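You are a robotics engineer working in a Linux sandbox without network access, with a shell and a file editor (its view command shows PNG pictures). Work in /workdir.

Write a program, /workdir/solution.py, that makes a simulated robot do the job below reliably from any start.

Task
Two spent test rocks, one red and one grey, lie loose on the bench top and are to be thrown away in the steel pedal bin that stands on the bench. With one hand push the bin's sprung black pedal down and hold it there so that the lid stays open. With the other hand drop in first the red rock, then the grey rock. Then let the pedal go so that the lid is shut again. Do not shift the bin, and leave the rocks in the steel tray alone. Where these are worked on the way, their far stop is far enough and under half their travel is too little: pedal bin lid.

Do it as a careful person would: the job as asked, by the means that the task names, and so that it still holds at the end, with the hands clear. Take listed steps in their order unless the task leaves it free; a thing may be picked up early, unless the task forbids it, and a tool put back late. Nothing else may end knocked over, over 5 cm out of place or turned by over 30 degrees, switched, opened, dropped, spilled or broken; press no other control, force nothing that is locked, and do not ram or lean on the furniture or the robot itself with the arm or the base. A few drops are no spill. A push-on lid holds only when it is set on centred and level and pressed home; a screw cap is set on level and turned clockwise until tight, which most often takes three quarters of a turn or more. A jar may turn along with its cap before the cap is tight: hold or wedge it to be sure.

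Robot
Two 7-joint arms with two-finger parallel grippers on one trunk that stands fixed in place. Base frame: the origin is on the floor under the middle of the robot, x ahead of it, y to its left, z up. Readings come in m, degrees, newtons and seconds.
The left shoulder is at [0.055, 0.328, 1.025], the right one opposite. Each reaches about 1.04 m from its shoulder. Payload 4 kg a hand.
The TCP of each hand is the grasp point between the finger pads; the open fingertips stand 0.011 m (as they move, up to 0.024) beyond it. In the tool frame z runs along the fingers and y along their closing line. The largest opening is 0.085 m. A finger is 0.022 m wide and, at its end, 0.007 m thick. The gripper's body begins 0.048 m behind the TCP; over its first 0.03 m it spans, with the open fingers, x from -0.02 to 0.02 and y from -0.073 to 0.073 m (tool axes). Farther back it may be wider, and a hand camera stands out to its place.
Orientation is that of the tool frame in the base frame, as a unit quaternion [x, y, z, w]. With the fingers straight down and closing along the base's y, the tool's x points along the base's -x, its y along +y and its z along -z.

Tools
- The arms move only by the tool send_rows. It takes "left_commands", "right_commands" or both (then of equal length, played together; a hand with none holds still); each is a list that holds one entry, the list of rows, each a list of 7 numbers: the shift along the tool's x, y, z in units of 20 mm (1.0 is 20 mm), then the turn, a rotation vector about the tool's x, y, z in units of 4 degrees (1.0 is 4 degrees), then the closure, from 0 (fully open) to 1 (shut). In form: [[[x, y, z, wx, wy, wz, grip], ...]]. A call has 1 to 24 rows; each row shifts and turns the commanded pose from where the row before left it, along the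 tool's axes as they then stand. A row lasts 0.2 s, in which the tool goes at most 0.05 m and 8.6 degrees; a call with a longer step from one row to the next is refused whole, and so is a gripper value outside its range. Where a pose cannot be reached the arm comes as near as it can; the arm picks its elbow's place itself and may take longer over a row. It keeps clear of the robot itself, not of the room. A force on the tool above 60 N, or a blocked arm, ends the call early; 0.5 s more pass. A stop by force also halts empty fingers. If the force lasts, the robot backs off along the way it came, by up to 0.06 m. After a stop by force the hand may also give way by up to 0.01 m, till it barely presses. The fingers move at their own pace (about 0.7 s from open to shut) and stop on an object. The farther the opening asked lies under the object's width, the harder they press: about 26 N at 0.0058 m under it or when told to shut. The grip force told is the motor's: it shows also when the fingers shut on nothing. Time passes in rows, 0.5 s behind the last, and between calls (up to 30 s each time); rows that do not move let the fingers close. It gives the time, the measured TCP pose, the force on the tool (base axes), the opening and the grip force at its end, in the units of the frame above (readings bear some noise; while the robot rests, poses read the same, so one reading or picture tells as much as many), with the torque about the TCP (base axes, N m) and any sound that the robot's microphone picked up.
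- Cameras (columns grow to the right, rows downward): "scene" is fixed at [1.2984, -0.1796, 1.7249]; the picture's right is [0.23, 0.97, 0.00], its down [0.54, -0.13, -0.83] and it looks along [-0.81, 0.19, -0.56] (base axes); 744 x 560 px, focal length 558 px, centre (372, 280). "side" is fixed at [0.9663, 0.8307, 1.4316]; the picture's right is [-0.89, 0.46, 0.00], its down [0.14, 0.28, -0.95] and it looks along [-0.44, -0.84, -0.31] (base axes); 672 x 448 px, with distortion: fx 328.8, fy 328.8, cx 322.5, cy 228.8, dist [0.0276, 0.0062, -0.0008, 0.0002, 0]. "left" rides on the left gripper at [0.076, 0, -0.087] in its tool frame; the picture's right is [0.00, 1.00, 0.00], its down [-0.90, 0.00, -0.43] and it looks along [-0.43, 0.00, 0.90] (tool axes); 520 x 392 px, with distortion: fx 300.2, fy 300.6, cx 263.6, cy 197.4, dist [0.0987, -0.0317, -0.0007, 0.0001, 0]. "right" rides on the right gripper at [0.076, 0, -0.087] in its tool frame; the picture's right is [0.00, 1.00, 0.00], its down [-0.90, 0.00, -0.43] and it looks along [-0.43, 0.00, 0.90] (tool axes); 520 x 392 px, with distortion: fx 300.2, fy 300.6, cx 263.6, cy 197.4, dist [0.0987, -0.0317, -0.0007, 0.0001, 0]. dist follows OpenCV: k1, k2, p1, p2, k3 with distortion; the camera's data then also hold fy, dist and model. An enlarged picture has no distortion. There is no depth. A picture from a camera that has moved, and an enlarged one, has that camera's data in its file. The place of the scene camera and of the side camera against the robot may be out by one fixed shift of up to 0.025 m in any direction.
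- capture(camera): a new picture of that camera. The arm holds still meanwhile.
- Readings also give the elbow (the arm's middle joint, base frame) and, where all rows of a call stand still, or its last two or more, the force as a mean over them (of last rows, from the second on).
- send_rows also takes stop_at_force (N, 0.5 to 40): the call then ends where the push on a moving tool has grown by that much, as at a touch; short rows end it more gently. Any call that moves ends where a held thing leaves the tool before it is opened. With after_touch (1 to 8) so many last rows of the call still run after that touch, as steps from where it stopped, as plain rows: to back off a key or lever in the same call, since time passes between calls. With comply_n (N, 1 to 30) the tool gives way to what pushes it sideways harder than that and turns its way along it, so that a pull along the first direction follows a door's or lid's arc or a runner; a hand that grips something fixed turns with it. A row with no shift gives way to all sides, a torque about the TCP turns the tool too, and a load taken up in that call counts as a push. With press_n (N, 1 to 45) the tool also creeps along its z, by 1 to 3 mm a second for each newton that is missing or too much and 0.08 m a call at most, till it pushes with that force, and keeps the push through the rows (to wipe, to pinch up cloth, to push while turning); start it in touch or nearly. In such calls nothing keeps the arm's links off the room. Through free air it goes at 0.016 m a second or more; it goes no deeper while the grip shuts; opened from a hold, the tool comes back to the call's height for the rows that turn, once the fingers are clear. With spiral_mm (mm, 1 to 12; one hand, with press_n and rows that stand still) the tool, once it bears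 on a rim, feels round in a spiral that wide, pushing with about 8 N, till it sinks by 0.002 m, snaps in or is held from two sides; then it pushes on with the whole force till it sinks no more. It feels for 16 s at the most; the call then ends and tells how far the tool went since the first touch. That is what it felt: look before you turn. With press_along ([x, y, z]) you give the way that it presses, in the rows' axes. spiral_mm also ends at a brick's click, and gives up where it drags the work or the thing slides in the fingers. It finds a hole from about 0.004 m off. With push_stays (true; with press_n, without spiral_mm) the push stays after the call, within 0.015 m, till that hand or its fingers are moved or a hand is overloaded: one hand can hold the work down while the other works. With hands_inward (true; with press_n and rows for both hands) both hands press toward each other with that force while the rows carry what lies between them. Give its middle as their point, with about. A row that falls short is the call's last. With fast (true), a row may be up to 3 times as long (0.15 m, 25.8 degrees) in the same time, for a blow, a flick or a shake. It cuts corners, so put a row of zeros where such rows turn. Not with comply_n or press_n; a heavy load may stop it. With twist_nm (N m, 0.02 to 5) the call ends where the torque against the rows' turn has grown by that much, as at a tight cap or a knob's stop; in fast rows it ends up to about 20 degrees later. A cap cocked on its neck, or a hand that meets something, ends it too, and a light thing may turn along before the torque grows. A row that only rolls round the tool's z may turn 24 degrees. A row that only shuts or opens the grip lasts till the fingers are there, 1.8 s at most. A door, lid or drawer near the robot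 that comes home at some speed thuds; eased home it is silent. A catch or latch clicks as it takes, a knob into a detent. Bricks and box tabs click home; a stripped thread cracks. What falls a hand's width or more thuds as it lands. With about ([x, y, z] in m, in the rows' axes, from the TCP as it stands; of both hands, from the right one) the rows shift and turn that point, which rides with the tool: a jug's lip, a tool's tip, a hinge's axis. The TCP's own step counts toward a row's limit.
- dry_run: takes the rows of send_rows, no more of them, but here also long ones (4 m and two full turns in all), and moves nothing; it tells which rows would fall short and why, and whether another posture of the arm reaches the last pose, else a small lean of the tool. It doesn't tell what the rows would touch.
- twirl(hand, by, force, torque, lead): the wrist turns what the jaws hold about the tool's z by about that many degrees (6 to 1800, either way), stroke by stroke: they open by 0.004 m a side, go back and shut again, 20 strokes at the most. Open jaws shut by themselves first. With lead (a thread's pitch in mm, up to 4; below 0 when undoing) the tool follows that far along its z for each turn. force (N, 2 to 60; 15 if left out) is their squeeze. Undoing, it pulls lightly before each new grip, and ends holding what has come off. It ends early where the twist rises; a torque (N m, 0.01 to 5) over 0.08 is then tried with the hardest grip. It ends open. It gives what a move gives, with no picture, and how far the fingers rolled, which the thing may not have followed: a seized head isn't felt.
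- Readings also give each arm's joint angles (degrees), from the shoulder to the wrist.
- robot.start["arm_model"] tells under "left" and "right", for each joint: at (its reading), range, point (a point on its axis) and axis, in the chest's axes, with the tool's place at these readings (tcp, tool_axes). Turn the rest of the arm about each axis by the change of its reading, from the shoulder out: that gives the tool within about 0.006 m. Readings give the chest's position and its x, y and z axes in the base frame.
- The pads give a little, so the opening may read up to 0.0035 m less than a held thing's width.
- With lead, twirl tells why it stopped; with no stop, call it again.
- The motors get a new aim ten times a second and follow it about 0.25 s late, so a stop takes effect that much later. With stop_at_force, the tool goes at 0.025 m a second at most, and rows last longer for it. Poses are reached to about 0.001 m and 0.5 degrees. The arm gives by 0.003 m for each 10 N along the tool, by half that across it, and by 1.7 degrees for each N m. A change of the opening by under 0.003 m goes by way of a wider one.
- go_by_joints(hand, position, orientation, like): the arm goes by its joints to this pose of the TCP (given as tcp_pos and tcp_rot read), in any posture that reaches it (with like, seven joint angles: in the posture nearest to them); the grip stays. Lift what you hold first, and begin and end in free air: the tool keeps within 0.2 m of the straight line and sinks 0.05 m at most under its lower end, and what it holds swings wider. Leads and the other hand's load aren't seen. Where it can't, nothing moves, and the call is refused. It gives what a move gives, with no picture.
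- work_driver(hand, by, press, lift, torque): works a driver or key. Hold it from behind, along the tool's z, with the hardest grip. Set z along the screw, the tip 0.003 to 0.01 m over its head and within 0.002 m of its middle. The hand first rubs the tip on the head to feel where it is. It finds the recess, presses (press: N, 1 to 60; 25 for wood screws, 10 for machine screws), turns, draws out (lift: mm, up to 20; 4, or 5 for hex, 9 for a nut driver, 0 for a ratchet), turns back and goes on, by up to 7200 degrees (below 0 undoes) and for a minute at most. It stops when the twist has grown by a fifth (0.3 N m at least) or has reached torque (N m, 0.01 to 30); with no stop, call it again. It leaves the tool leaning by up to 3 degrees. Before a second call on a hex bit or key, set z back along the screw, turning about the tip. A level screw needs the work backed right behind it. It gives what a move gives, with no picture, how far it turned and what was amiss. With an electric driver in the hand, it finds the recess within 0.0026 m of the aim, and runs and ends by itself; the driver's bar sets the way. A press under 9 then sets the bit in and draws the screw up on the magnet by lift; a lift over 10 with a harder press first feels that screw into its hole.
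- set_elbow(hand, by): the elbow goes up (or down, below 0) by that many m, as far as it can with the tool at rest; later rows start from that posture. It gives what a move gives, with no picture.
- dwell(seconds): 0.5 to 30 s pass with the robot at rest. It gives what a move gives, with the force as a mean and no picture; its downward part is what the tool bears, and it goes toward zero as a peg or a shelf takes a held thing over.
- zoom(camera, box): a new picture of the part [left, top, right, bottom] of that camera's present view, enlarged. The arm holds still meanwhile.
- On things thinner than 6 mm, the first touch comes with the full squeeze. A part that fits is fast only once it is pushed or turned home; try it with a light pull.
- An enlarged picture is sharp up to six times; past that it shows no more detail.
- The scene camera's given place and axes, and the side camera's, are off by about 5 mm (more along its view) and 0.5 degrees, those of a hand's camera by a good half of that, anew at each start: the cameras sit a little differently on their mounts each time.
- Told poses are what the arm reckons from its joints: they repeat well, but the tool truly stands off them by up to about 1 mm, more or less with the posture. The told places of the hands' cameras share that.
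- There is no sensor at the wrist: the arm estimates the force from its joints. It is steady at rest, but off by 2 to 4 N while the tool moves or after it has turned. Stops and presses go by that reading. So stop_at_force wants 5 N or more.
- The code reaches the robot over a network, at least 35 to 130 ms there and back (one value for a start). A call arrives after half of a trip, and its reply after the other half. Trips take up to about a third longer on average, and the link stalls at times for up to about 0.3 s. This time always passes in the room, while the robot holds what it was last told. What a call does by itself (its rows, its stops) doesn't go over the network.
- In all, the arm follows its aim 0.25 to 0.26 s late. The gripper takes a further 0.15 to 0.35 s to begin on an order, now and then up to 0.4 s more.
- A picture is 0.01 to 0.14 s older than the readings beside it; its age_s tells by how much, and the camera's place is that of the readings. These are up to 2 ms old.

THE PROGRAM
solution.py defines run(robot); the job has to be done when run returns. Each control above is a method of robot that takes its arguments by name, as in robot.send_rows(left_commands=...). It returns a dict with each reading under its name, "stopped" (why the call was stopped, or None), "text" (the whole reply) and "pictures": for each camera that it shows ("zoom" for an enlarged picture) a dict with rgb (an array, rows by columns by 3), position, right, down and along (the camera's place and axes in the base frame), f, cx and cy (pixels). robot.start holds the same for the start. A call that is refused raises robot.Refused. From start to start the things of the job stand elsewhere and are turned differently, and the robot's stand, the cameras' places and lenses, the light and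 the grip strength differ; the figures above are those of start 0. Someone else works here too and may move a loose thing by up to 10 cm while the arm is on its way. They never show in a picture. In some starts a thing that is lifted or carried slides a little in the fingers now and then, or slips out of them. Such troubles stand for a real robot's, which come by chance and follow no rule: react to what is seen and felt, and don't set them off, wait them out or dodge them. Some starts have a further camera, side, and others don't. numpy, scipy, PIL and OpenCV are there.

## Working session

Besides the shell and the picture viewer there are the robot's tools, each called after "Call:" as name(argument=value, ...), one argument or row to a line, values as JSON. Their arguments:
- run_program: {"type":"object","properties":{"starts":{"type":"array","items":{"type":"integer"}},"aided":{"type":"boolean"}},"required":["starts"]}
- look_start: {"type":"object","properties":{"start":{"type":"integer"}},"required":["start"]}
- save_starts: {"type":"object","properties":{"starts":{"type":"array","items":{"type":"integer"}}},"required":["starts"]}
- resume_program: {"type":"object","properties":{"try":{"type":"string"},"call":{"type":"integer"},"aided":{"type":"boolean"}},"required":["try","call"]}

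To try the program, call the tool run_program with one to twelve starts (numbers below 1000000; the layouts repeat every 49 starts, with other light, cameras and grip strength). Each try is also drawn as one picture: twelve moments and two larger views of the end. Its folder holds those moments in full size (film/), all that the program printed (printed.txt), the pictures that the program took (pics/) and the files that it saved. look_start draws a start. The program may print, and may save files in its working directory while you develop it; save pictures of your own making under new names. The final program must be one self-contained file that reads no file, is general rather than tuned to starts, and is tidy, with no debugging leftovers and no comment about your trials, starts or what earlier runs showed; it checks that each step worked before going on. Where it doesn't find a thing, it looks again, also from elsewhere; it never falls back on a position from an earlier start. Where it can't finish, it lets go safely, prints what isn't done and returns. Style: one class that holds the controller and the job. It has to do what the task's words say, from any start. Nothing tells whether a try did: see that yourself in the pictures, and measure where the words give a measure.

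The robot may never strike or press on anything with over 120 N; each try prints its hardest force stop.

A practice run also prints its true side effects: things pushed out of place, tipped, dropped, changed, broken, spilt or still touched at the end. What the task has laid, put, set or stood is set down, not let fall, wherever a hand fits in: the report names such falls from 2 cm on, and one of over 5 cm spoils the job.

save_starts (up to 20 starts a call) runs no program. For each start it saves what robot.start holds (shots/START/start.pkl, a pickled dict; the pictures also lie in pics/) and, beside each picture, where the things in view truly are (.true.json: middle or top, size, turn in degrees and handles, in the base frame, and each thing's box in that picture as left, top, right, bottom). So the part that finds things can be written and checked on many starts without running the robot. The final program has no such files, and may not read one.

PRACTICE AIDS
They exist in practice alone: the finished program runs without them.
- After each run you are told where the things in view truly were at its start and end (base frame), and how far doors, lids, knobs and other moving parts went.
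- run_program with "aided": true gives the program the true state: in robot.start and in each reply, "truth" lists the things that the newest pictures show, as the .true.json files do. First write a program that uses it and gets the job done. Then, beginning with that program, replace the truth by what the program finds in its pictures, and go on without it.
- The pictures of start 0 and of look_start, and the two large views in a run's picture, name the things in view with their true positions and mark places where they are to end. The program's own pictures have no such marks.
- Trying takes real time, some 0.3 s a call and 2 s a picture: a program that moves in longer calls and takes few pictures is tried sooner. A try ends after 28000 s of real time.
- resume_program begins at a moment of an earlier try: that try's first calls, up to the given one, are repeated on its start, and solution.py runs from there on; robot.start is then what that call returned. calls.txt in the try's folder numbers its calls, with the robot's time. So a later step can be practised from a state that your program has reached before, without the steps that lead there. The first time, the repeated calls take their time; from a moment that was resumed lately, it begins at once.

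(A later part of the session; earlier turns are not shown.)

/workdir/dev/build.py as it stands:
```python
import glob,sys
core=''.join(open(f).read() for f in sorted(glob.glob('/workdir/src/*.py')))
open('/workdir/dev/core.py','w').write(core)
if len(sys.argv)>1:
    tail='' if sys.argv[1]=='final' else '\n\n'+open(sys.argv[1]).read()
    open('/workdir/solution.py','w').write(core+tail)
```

```bash
cd /workdir && cat > solution.py <<'E'
import numpy as np
from scipy.spatial.transform import Rotation
def run(robot):
    s=robot.start
    def bin_():
        return [(t['centre'],t.get('yaw'),t.get('tilt')) for t in robot.capture(camera='scene')['truth'] if t['name']=='pedal bin']
    def watch(tag,n=6):
        F=[]
        for _ in range(n):
            r=robot.dwell(seconds=.5);F.append(r['right_ft_force'][2])
        print(tag,'%.0f'%r['t'],F,r['left_ft_force'],bin_())
    def go(h,d,n,**k):
        nonlocal s
        F=Rotation.from_quat(s[h+'_tcp_rot']).as_matrix()
        row=(np.array(d)@F/n/0.02).tolist()+[0,0,0,1.0]
        s=robot.send_rows(**{h+'_commands':[[row]*n]},**k)
    F=Rotation.from_quat(s['left_tcp_rot']).as_matrix()
    c=np.array([.719,-.288,1.12]);u=-F[:,2]*[1,1,0];u/=np.linalg.norm(u)
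    low=.0245*F[:,2]-.011*np.sign(F[2,0])*F[:,0]
    go('left',c+.115*u+[0,0,.02]-low-s['left_tcp_pos'],12);watch('above',3)
    go('left',[0,0,-.05],20,stop_at_force=8);print(s['left_tcp_pos'],s['stopped']);watch('touch')
    go('left',[0,0,-.004],3);watch('press')
    go('left',[0,0,.03],20);watch('off')
    go('right',[0,0,.04],24);watch('released');watch('released')
E
```

```text
(no output)
```

Call:
resume_program(
  try="028_start3958",
  call=81,
  aided=true,
)

```text
start 3958: the program ran to its end; ended at 236 s after 44 calls; force stops 0; side effects: bin lid is still touched; picture: runs/030_start3958/film.png
truly, at the start (base frame, m): pedal bin lid middle [0.719, -0.287, 1.138], turned to -0.0 degrees (shut 0.0, open 94.0); test rock middle [0.523, -0.059, 0.789], turned -108.0 degrees; pedal bin middle [0.719, -0.288, 0.947], turned 167.0 degrees; test rock middle [0.622, 0.071, 0.789], turned 48.0 degrees
truly, at the end (base frame, m): pedal bin lid middle [0.716, -0.294, 1.175], turned to 17.1 degrees (shut 0.0, open 94.0); test rock middle [0.726, -0.315, 0.814], turned -132.0 degrees; pedal bin middle [0.719, -0.287, 0.948], turned 166.0 degrees; test rock middle [0.79, -0.219, 0.813], turned -22.0 degrees; pedal middle [0.755, -0.143, 0.814], turned to -0.0 degrees (shut 0.0, open 6.0); soil tamper middle [0.74, -0.046, 0.842], turned -90.0 degrees; sleeved rod middle [0.91, -0.07, 0.855], turned 60.0 degrees; sleeved rod middle [0.97, -0.07, 0.855], turned -100.0 degrees; sleeved rod middle [0.91, 0.05, 0.855], turned -40.0 degrees; rod rack middle [0.94, 0.02, 0.796], turned -90.0 degrees; weighing cup middle [0.98, -0.21, 0.815], turned -90.0 degrees; sleeved rod middle [0.97, -0.01, 0.855], turned -150.0 degrees; sleeved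 rod middle [0.97, 0.05, 0.855], turned 160.0 degrees; sleeved rod middle [0.97, 0.11, 0.855], turned 110.0 degrees; bench scale tare button middle [0.924, -0.435, 0.794], slid to -0.0 (shut 0.0, open 0.002); bench scale middle [1.01, -0.38, 0.784], turned -90.0 degrees
truly, parts that move: pedal bin lid turns from 0 (shut) to 94 (open) degrees: -0 at the start, -0 to 68.4 on the way, 17.1 at the end; pedal turns from 0 (shut) to 6 (open) degrees: 6.5 at the start, -0 to 6.5 on the way, -0 at the end; bench scale tare button slides from 0 (shut) to 2 (open) mm: -0 at the start, -0 to -0 on the way, -0 at the end
above 186 [13.9, 12.7, 13.8] [-0.5, 1.4, 0.1] [([0.719, -0.287, 0.949], 166.0, 1)]
[0.6224, -0.2063, 1.141] stopped in row 14 (left hand): the force on the tool changed by as much as was asked; the commanded pose now lies on the row's line, as far along as the tool got
touch 196 [2.0, 1.9, 1.9, 1.8, 2.0, 2.1] [0.2, -1.4, 0.5] [([0.718, -0.288, 0.948], 166.0, 0)]
press 205 [2.0, 2.2, 2.1, 2.2, 2.2, 2.2] [0.9, -1.8, 3.9] [([0.718, -0.288, 0.948], 166.0, 0)]
off 216 [2.4, 2.5, 2.6, 2.7, 2.8, 2.7] [0.1, -1.0, -0.2] [([0.718, -0.288, 0.948], 166.0, 0)]
released 229 [-1.2, -1.2, -0.9, -0.8, -0.9, -0.8] [0.1, -0.6, -2.1] [([0.719, -0.288, 0.948], 166.0, 0)]
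released 236 [-0.6, -0.6, -0.8, -0.8, -0.4, -0.5] [0.4, -0.7, -2.1] [([0.719, -0.287, 0.948], 166.0, 0)]
```

```bash
cd /workdir && cp solution.py dev/probe_last.py && python3 dev/build.py final && wc solution.py && ls && ls src dev && cat dev/probe_last.py | tail -60
```

```text
 1374  8754 73450 solution.py
dev
log.txt
pics
runs
shots
solution.py
src
src_v1
src_v2
src_v3
src_v4
start0
dev:
35.png
84.png
a.png
anom.py
b.png
b0.txt
b1.txt
bench.py
bias.py
bias0.pkl
bias1.pkl
binc.py
build.py
c0.txt
c1.txt
cache
camvar.py
chk.py
closet.py
common.py
core.py
drop19.py
f1.txt
f2.txt
face.py
feas.py
fp.py
geo.py
grid.py
hard.py
hmap.py
kin.py
like2.py
likes.py
m1.png
m2.png
m3.png
mapt.py
maskv.py
mont.py
new.txt
old.txt
ov.py
pedv.py
probe_last.py
pv.py
redv.py
refused.py
rockt.py
rv.py
scat.py
showviews.py
summ.py
sumrun.py
surveys.py
t35.py
t35b.py
t35c.py
t37.py
tail_fault.py
tail_like.py
tail_log.py
tail_probe.py
tail_survey.py
tintv.py
true35.py
wid.py

src:
00_head.py
10_pictures.py
20_arm.py
30_plan.py
35_route.py
40_move.py
50_see.py
90_job.py
import numpy as np
from scipy.spatial.transform import Rotation
def run(robot):
    s=robot.start
    def bin_():
        return [(t['centre'],t.get('yaw'),t.get('tilt')) for t in robot.capture(camera='scene')['truth'] if t['name']=='pedal bin']
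    def watch(tag,n=6):
        F=[]
        for _ in range(n):
            r=robot.dwell(seconds=.5);F.append(r['right_ft_force'][2])
        print(tag,'%.0f'%r['t'],F,r['left_ft_force'],bin_())
    def go(h,d,n,**k):
        nonlocal s
        F=Rotation.from_quat(s[h+'_tcp_rot']).as_matrix()
        row=(np.array(d)@F/n/0.02).tolist()+[0,0,0,1.0]
        s=robot.send_rows(**{h+'_commands':[[row]*n]},**k)
    F=Rotation.from_quat(s['left_tcp_rot']).as_matrix()
    c=np.array([.719,-.288,1.12]);u=-F[:,2]*[1,1,0];u/=np.linalg.norm(u)
    low=.0245*F[:,2]-.011*np.sign(F[2,0])*F[:,0]
    go('left',c+.115*u+[0,0,.02]-low-s['left_tcp_pos'],12);watch('above',3)
    go('left',[0,0,-.05],20,stop_at_force=8);print(s['left_tcp_pos'],s['stopped']);watch('touch')
    go('left',[0,0,-.004],3);watch('press')
    go('left',[0,0,.03],20);watch('off')
    go('right',[0,0,.04],24);watch('released');watch('released')
```

```bash
cd /workdir && sed -n 1,420p solution.py
```

```text
"""Throw the red and then the grey test rock into the pedal bin.

The hand cameras find the bin, its pedal, the rocks and whatever else stands on the bench.
A sphere model of the arms then decides which hand treads the pedal and how both get about.
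Lengths are in metres and angles in radians, in the base frame unless said otherwise.
"""
import cv2
import numpy as np
from scipy import ndimage
from scipy.spatial.transform import Rotation

HANDS = ("right", "left")
OTHER = {"right": "left", "left": "right"}
ROCKS = ("red", "grey")
UP = np.array([0.0, 0.0, 1.0])

# The bench, and the grid on which the things that stand on it are mapped.
BENCH_Z = 0.775
CLUTTER_HEIGHT = 0.17
CELL = 0.01
MAP_ORIGIN = np.array([0.0, -1.05, BENCH_Z])
MAP_SHAPE = (130, 200, 30)

# The bin in its own frame: x from its axis toward the pedal, z as in the base frame.
BIN_RADIUS = 0.125
WALL_RADIUS = 0.122
MOUTH_RADIUS = 0.108
FOOT_Z = 0.8
RIM_Z = 1.12
HINGE = np.array([-0.125, 0.0, 1.124])
PEDAL_MIDDLE = 0.156
PEDAL_END = 0.174
PEDAL_HALF_WIDTH = 0.045
PEDAL_Z = 0.819
PEDAL_TRAVEL = 0.0295
PEDAL_FORCE = 14.0  # newtons, at which the pedal bears on its stop
LID_SHUT, LID_OPEN, LID_SWING = (0.0, 0.0), (1.15, 1.21), (0.0, 1.25)  # ranges of the lid's angle

# A rock on the bench, and the directions in which its width is measured.
ROCK_Z = 0.790
ROCK_RADIUS = 0.028
WIDTH_TURNS = np.linspace(0, np.pi, 36, endpoint=False)

# Openings of the fingers; of those for the pedal, the first that leaves room is taken.
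WIDE_OPEN = 0.085
ROCK_OPENING = 0.072
DROP_OPENING = 0.06
TREAD_OPENINGS = (0.0, 0.06)

# The arm's model is a row of balls: the pads come first, the links and the shoulder last.
PAD_BALLS = 12
LINK_BALLS = 14
UPPER_ARM_BALLS = 8
SHOULDER_BALLS = 5

# Joint angles within which the arm keeps the posture it is asked for: leaning forward, elbow up.
EASY_LOW = np.radians([-160, -3, -95, -180, -162, -180, -180])
EASY_HIGH = np.radians([160, 180, 95, 180, 162, 180, 180])

# Room round the arm's model, which is a little fatter than the arm.
GOOD_GAP = 0.015
FAIR_GAP = 0.005
LEAST_GAP = -0.005

TOUCH_FORCE = 9.0  # newtons, at which a careful move stops
BLACK = np.log(40 + 12)  # the bin's inside is darker than this, on the views' scale of light

# First looks round the bin: the hand, then the aim's offset from the bin and the slant of the
# line of sight, both as (away from the robot, to its left).
SIGHTS = {"right": (((0.05, -0.2), (0.2, 0.3)), ((-0.2, 0.0), (0.3, 0.3))),
          "left": (((0.08, 0.22), (0.2, -0.3)), ((-0.1, 0.33), (0.0, -0.6)), ((-0.1, 0.36), (0.3, 0.3)))}

# The robot's camera post and head, as balls (x, y, z, radius).
POST = np.array([(-0.045, 0.0, z, 0.04) for z in np.arange(0.76, 1.5, 0.05)]
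                + [(-0.02, y, 1.55, 0.085) for y in (-0.05, 0.05)])


def unit(v):
    """The vectors scaled to length one."""
    return v / np.maximum(np.linalg.norm(v, axis=-1, keepdims=True), 1e-9)


def heading(angle):
    """Level unit vectors at these angles from the x axis."""
    return np.stack([np.cos(angle), np.sin(angle), np.zeros_like(angle)], -1)


def aim_down(azimuth, tilt, roll):
    """Frames whose z leans from straight down toward azimuth; at no roll their y is level."""
    turns = np.stack([azimuth, np.pi - tilt, roll], -1)
    return Rotation.from_euler("ZYZ", turns).as_matrix()


def into_bin_frame(points, pose):
    """Base-frame points in the frame of a bin at pose, which is (x, y, heading of the pedal)."""
    offset = points - [pose[0], pose[1], 0.0]
    return offset @ Rotation.from_euler("z", pose[2]).as_matrix()


def from_bin_frame(points, pose):
    """Points given in the frame of a bin at pose, in the base frame."""
    return points @ Rotation.from_euler("z", pose[2]).as_matrix().T + [pose[0], pose[1], 0.0]


def width_across(rock, angle):
    """The rock's width along a level line at this angle from the x axis."""
    return np.interp(angle, WIDTH_TURNS, rock["widths"], period=np.pi)


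def longest_chords(offsets):
    """For each of the width's directions, the way from a blob's middle to its longest chord."""
    sideways, steps = heading(WIDTH_TURNS + np.pi / 2), np.linspace(-0.014, 0.014, 29)
    chords = np.exp(-(((offsets @ sideways.T)[..., None] - steps) / 0.003) ** 2).sum(0)
    weights = (chords / chords.max(1, keepdims=True)) ** 20
    return (weights @ steps / weights.sum(1))[:, None] * sideways


def grip_point(rock, angle):
    """Where fingers that close at this angle meet the rock at its widest, and can't squeeze it out."""
    return rock["place"] + np.stack([np.interp(angle, WIDTH_TURNS, way, period=np.pi)
                                     for way in rock["chords"].T], -1)


def box_distance(coordinates, low, high):
    """Signed distance from a box, for points given as one array for each coordinate."""
    beyond = np.stack([np.maximum(a - c, c - b) for c, a, b in zip(coordinates, low, high)])
    return np.sqrt((np.maximum(beyond, 0) ** 2).sum(0)) + np.minimum(beyond.max(0), 0)


def pedal_distance(points, pose):
    """Distance from the pedal's outline as seen from above."""
    x, y, _ = np.moveaxis(into_bin_frame(points, pose), -1, 0)
    return box_distance((x, y), (0.0, -PEDAL_HALF_WIDTH), (PEDAL_END, PEDAL_HALF_WIDTH))


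def bin_distance(points, pose, lid, with_pedal):
    """Distance from the bin, with its lid anywhere in the given range of angles."""
    x, y, z = np.moveaxis(into_bin_frame(points, pose), -1, 0)
    inner = -1.0 if lid == LID_SHUT else MOUTH_RADIUS
    parts = [box_distance((np.hypot(x, y), z), (inner, low), (outer, high)) for outer, low, high
             in ((BIN_RADIUS, 0.0, FOOT_Z), (WALL_RADIUS, 0.0, RIM_Z), (BIN_RADIUS, 1.106, RIM_Z))]
    parts.append(box_distance((x, y, z), (-0.14, -0.035, 1.08), (-0.115, 0.035, 1.135)))
    if with_pedal:
        parts.append(box_distance((x, y, z), (0.12, -0.046, 0.0), (0.177, 0.046, PEDAL_Z)))
    x, z = x - HINGE[0], z - HINGE[2]
    angle = np.clip(np.arctan2(z, x), *lid)
    x, z = (x * np.cos(angle) + z * np.sin(angle) + HINGE[0],
            z * np.cos(angle) - x * np.sin(angle) + HINGE[2])
    radius = np.hypot(x, y)
    parts += [box_distance((radius, z), (-1.0, RIM_Z), (BIN_RADIUS, 1.14)),
              box_distance((radius, z), (-1.0, RIM_Z), (0.095, 1.16)),
              box_distance((x, y, z), (0.11, -0.037, 1.122), (0.149, 0.037, 1.13))]
    return np.min(parts, 0)


def ball_gap(centres, radii, balls):
    """Least gap between each set of balls in centres and the fixed balls."""
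    flat = centres.reshape(-1, 3).astype(np.float32)
    fixed = balls.astype(np.float32)
    squares = (flat ** 2).sum(1)[:, None] + (fixed[:, :3] ** 2).sum(1) - 2 * flat @ fixed[:, :3].T
    nearest = (np.sqrt(np.abs(squares)) - fixed[:, 3]).min(1)
    return (nearest.reshape(centres.shape[:2]) - radii).min(1)


def fingertip_reach(opening):
    """How far the fingertips stand beyond the TCP."""
    return np.sqrt(0.056 ** 2 - (opening / 2 - 0.006) ** 2) - 0.0315


def hand_balls(opening):
    """Balls that cover the hand, in the tool frame; the finger pads come first."""
    tip, half, share = fingertip_reach(opening), opening / 2, opening / WIDE_OPEN
    balls = [(x, side * (half + 0.005), tip - back, 0.0085)
             for side in (-1, 1) for x in (-0.005, 0.005) for back in (0.006, 0.018, 0.030)]
    knuckle = np.array([0.024, -0.027]) + share * np.array([0.040, -0.013])
    crank = np.array([0.052, -0.066]) + share * np.array([0.008, -0.022])
    for side in (-1, 1):
        balls += [(0.0, side * y, z, 0.016) for y, z in np.linspace(knuckle, crank, 3)]
        balls += [(0.0, side * (half + 0.006), tip - 0.047, 0.019),
                  (0.0, side * (half / 2 + 0.01), tip / 2 - 0.06, 0.021),
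                  (0.0, side * 0.021, -0.088, 0.028),
                  (-0.044, side * 0.008, -0.095, 0.018),
                  (-0.044, side * 0.008, -0.113, 0.018)]
    balls += [(0.0, 0.0, z, 0.04) for z in (-0.12, -0.147, -0.176, -0.205, -0.235)]
    balls += [(0.056, y, -0.154, 0.025) for y in (-0.028, 0.0, 0.028)]
    balls += [(0.0, 0.0, -0.268, 0.047), (0.082, 0.0, -0.101, 0.023), (0.055, 0.0, -0.116, 0.012)]
    return np.array(balls)


def project(view, points):
    """Pixel coordinates of points, and whether the camera sees them past the robot."""
    offset = points - view["position"]
    ahead = offset @ view["along"]
    x, y = (offset @ view[axis] / np.maximum(ahead, 1e-3) for axis in ("right", "down"))
    k1, k2, p1, p2, k3 = view["dist"]
    square = np.minimum(x * x + y * y, 2.0)
    stretch = 1 + square * (k1 + square * (k2 + square * k3))
    column = view["cx"] + view["f"] * (x * stretch + 2 * p1 * x * y + p2 * (square + 2 * x * x))
    row = view["cy"] + view["fy"] * (y * stretch + 2 * p2 * x * y + p1 * (square + 2 * y * y))
    height, width = view["rgb"].shape[:2]
    pixels = np.stack([column, row], -1)
    seen = (ahead > 0.02) & (column > 2) & (column < width - 3) & (row > 2) & (row < height - 3)
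    return pixels, seen & (np.linalg.norm(offset, axis=-1) < sample(view["robot"], pixels))


def sample(image, pixels):
    """The image's values at an array of pixel coordinates."""
    flat = pixels.reshape(-1, 2).astype(np.float32)
    padded = np.pad(flat, ((0, -len(flat) % 256), (0, 0))).reshape(-1, 256, 2)
    values = cv2.remap(image, padded, None, cv2.INTER_LINEAR, borderMode=cv2.BORDER_REPLICATE)
    values = values.reshape((-1,) + image.shape[2:])[:len(flat)]
    return values.reshape(pixels.shape[:-1] + image.shape[2:])


def pixel_rays(view, pixels):
    """Unit directions of the rays through these pixels."""
    matrix = np.array([[view["f"], 0, view["cx"]], [0, view["fy"], view["cy"]], [0, 0, 1]])
    plane = cv2.undistortPoints(pixels.reshape(-1, 1, 2).astype(float), matrix, view["dist"])
    plane = plane.reshape(pixels.shape)
    return unit(plane[..., :1] * view["right"] + plane[..., 1:] * view["down"] + view["along"])


def make_view(picture, robot_balls):
    """A picture with its brightness, its tint and, for each pixel, the distance to the robot."""
    view = {"fy": picture["f"], "dist": np.zeros(5), **picture}
    for key in ("position", "right", "down", "along", "dist"):
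        view[key] = np.array(view[key], float)
    smooth = cv2.GaussianBlur(picture["rgb"].astype(np.float32), (0, 0), 0.7)
    view["light"] = np.log(smooth.max(2) + 12)
    red, green, blue = np.moveaxis(np.log(smooth + 4), -1, 0)
    paling = (460 - smooth.max(2, keepdims=True)) / 330  # the cameras wash out bright colours
    view["tint"] = np.dstack([red - green, green - blue]) / paling

    height, width = view["light"].shape
    grid = np.stack(np.meshgrid(np.arange(1.5, width, 4), np.arange(1.5, height, 4)), -1)
    offsets = robot_balls[:, :3] - view["position"]
    squares = (offsets ** 2).sum(1) - robot_balls[:, 3] ** 2
    along = pixel_rays(view, grid) @ offsets.T
    hit = (along > 0) & (along ** 2 > squares) & (squares > 0)
    distance = cv2.erode(np.where(hit, along, 9.0).min(-1).astype(np.float32), np.ones((3, 3)))
    view["robot"] = cv2.resize(distance, (width, height), interpolation=cv2.INTER_NEAREST)
    return view


def landing(eye, points, height):
    """Where the lines of sight from the eye through the points come down to this height."""
    return eye + (points - eye) * (height - eye[2]) / np.minimum(points[..., 2:] - eye[2], -1e-3)


def behind_bin(eye, points, centre, radius=BIN_RADIUS, top=1.145):
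    """Whether the bin stands between the eye and each of the points."""
    ray = points - eye
    offset = eye[..., :2] - centre[..., :2]
    length = np.maximum((ray[..., :2] ** 2).sum(-1), 1e-9)
    nearest = -(ray[..., :2] * offset).sum(-1) / length
    square = nearest ** 2 - ((offset ** 2).sum(-1) - radius ** 2) / length
    half = np.sqrt(np.maximum(square, 0))
    leaves = np.minimum(nearest + half, 1)
    return (square > 0) & (nearest - half < 1) & (leaves > 0) & (eye[..., 2] + leaves * ray[..., 2] < top)


def black_band_score(view, centres, band):
    """How well a black band round a bin at each of the centres shows in the view.

    band holds (radius, height) on the band itself, then on its brighter sides.
    """
    toward = view["position"][:2] - centres
    middle = np.arctan2(toward[..., 1], toward[..., 0])
    half = np.arccos(np.minimum(BIN_RADIUS / np.linalg.norm(toward, axis=-1), 1))
    foot = np.concatenate([centres, np.zeros_like(middle)[..., None]], -1)
    shares = np.linspace(-0.92, 0.92, 15)
    total = 0
    for share in shares:
        outward = heading(middle + share * half)
        spots = [project(view, foot + radius * outward + height * UP) for radius, height in band]
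        dark, *sides = (sample(view["light"], pixels) for pixels, _ in spots)
        seen = np.all([seen for _, seen in spots], 0)
        total = total + seen * (np.clip(np.min(sides, 0) - dark, 0, 0.45) - 0.05) / 0.4
    return total / len(shares)


def pedal_score(view, poses, margin):
    """How well the colourless pedal of a bin at each pose shows against the red-brown bench.

    Gives the mean match along its three free edges, and the share of them that is in sight.
    """
    edge = [(PEDAL_END, y, 1, 0) for y in np.linspace(-0.034, 0.034, 8)]
    edge += [(x, side * PEDAL_HALF_WIDTH, 0, side) for side in (-1, 1) for x in np.linspace(0.136, 0.168, 5)]
    x, y, out, aside = np.array(edge).T[..., None]
    ahead, left = heading(poses[:, None, 2]), heading(poses[:, None, 2] + np.pi / 2)
    points = poses[:, None] * [1, 1, 0] + x * ahead + y * left
    normals = out * ahead + aside * left
    points[..., 2] = PEDAL_Z - 0.01 * (((view["position"] - points) * normals).sum(-1) > 0)
    (inner, seen), (outer, also_seen) = (project(view, points + side * margin * normals) for side in (-1, 1))
    seen &= also_seen & ~behind_bin(view["position"], points, poses[:, None], top=RIM_Z)
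    redder, brighter = (sample(image, outer) - sample(image, inner)
                        for image in (view["tint"][..., 0], view["light"]))
    contrast = redder + np.minimum(0.25 * np.abs(brighter), 0.13)
    return (seen * (np.clip(contrast, 0, 0.22) - 0.06) / 0.16).mean(1), seen.mean(1)


def bin_score(view, poses, margin):
    """How well the edges of the foot, the rim and the pedal fit a bin at each pose."""
    edges = (((BIN_RADIUS, BENCH_Z + margin), (BIN_RADIUS + margin, BENCH_Z)),
             ((BIN_RADIUS, 0.8 - margin), (0.122, 0.8 + 1.5 * margin)),
             ((BIN_RADIUS, 1.108 + margin), (0.122, 1.108 - 1.5 * margin)))
    return (sum(black_band_score(view, poses[:, :2], edge) for edge in edges)
            + 3 * pedal_score(view, poses, margin)[0])


def bench_tint(views, centre):
    """The tint of the bench top round the bin, as one camera's views show it."""
    circle = heading(np.linspace(0, 2 * np.pi, 150))
    points = np.vstack([radius * circle for radius in (0.16, 0.2, 0.24, 0.28)]) + np.r_[centre[:2], BENCH_Z]
    tints = []
    for view in views:
        pixels, seen = project(view, points)
        seen &= ~behind_bin(view["position"], points, centre, 0.135)
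        tints.append(sample(view["tint"], pixels)[seen])
    tints = np.vstack(tints)
    return np.median(tints[tints[:, 0] > np.percentile(tints[:, 0], 30)], 0)


def label_pixels(view, tint):
    """Mark in the view what looks like the smooth bench top or its yellow tape, and what is grey."""
    view["off_tint"] = view["tint"] - tint
    redder, yellower = np.moveaxis(cv2.GaussianBlur(view["off_tint"], (0, 0), 1.0), -1, 0)
    grain = cv2.GaussianBlur(np.abs(view["light"] - cv2.medianBlur(view["light"], 5)), (0, 0), 3)
    rough = (grain > 0.024) & (cv2.blur(view["light"], (5, 5)) > 4.0)
    rough = cv2.morphologyEx(rough.astype(np.uint8), cv2.MORPH_OPEN, np.ones((17, 17))) > 0
    top = (redder > -0.1) & (redder < 0.085) & (yellower > -0.16) & (yellower < 0.2)
    tape = (yellower > 0.15) & (redder < -0.02) & (redder > -0.22)
    view["bench"] = cv2.medianBlur(((top | tape) & ~rough).astype(np.float32), 5)
    view["grey"] = (redder < -0.12).astype(np.float32)


def level_grid(low, high, step, height):
    """Points at one height that cover the rectangle between two corners."""
    axes = [np.arange(a, b - step / 2, step) for a, b in zip(low, high)]
    return np.stack(np.meshgrid(*axes, [height], indexing="ij"), -1)[:, :, 0]


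def ring_mean(image, inner, outer):
    """The image's mean over a ring about each pixel; the radii are in pixels."""
    reach = int(outer)
    radius = np.hypot(*np.mgrid[-reach:reach + 1, -reach:reach + 1])
    kernel = ((radius >= inner) & (radius <= outer)).astype(np.float32)
    return cv2.filter2D(image.astype(np.float32), -1, kernel / kernel.sum(), borderType=cv2.BORDER_CONSTANT)


def rock_likeness(view, pixels, valid, step):
    """How much each point of a level grid differs from the bench around it as each rock does."""
    colour = np.dstack([sample(view["off_tint"], pixels), sample(view["light"], pixels)])
    bench = sample(view["bench"], pixels)
    plain = (bench * valid * (colour[..., 1] < 0.15)).astype(np.float32)[..., None]
    around, weight = (cv2.GaussianBlur(image, (0, 0), 0.028 / step) for image in (colour * plain, plain))
    redder, yellower, brighter = np.moveaxis(colour - around / (weight[..., None] + 1e-3), -1, 0)
    glow = redder + 0.15 * np.clip(brighter, 0, 0.25)
    heart = ndimage.distance_transform_edt(bench < 0.5) > 0.031 / step
    small = ndimage.distance_transform_edt(~heart) > 0.031 / step if heart.any() else True
    red = np.clip((glow - 0.04) / 0.06, 0, 1) * np.clip((0.3 - yellower) / 0.08, 0, 1)
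    grey = np.clip((-redder - 0.06) / 0.08, 0, 1) * np.clip((0.12 - yellower) / 0.08, 0, 1)
    return {"red": valid * red, "grey": valid * small * grey}


class RockDisposal:
    """The controller of both arms, and the job that it does."""

    def __init__(self, robot):
        self.robot = robot
        self.state = robot.start
        self.random = np.random.default_rng(1)
        self.chain = {hand: self.read_chain(hand) for hand in HANDS}
        self.opening = {hand: WIDE_OPEN for hand in HANDS}
        self.lookout = {}       # each arm's posture high over the bench

        self.views = []         # the hand cameras' pictures of the survey
        self.tint = {}          # the bench top's tint in each of those cameras
        self.bin = None         # x, y and the heading of the pedal
        self.rocks = {}         # the rocks that are known to lie on the bench
        self.last_place = {}    # where each rock was last seen or held
        self.inland = None      # map of the distance from the bench top's edge
        self.floor = None       # map of where there is no bench
        self.clutter = None     # map of the distance from the other things on the bench

        self.to_do = ROCKS
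        self.treader, self.picker = HANDS
        self.treading = None    # the points of the stroke, while the pedal is held
        self.carrier = None     # the hand that holds a rock
        self.pickup = None      # the stroke by which that rock was picked up
        self.heard_fall = False

    # ---------------------------------------------------------------- the arms' model

    def read_chain(self, hand):
        """The arm's joints and tool in the base frame, from the model that the robot gives."""
        start = self.robot.start
        model = start["arm_model"][hand]
        axes, origin = np.array(start["chest axes"]), np.array(start["chest position"])
        spins = unit(np.array(model["axis"]) @ axes)
        return {"at": np.radians(model["at"]),
                "range": np.clip(np.radians(model["range"]), EASY_LOW[:, None], EASY_HIGH[:, None]),
                "point": np.array(model["point"]) @ axes + origin, "axis": spins,
                "cross": [np.cross(np.eye(3), spin) for spin in spins],
                "tcp": np.array(model["tcp"]) @ axes + origin,
                "tool": Rotation.from_matrix((np.array(model["tool_axes"]) @ axes).T).as_matrix()}

    def joints(self, hand):
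        """The arm's present posture."""
        return np.radians(self.state[hand + "_joint angles"])

    def pose(self, hand):
        """The tool's present place and frame."""
        return (np.array(self.state[hand + "_tcp_pos"]),
                Rotation.from_quat(self.state[hand + "_tcp_rot"]).as_matrix())

    def forward(self, hand, postures):
        """The tool's place and frame, and each joint's point and axis, for many postures."""
        chain = self.chain[hand]
        turn, shift = np.tile(np.eye(3), (len(postures), 1, 1)), np.zeros((len(postures), 3))
```

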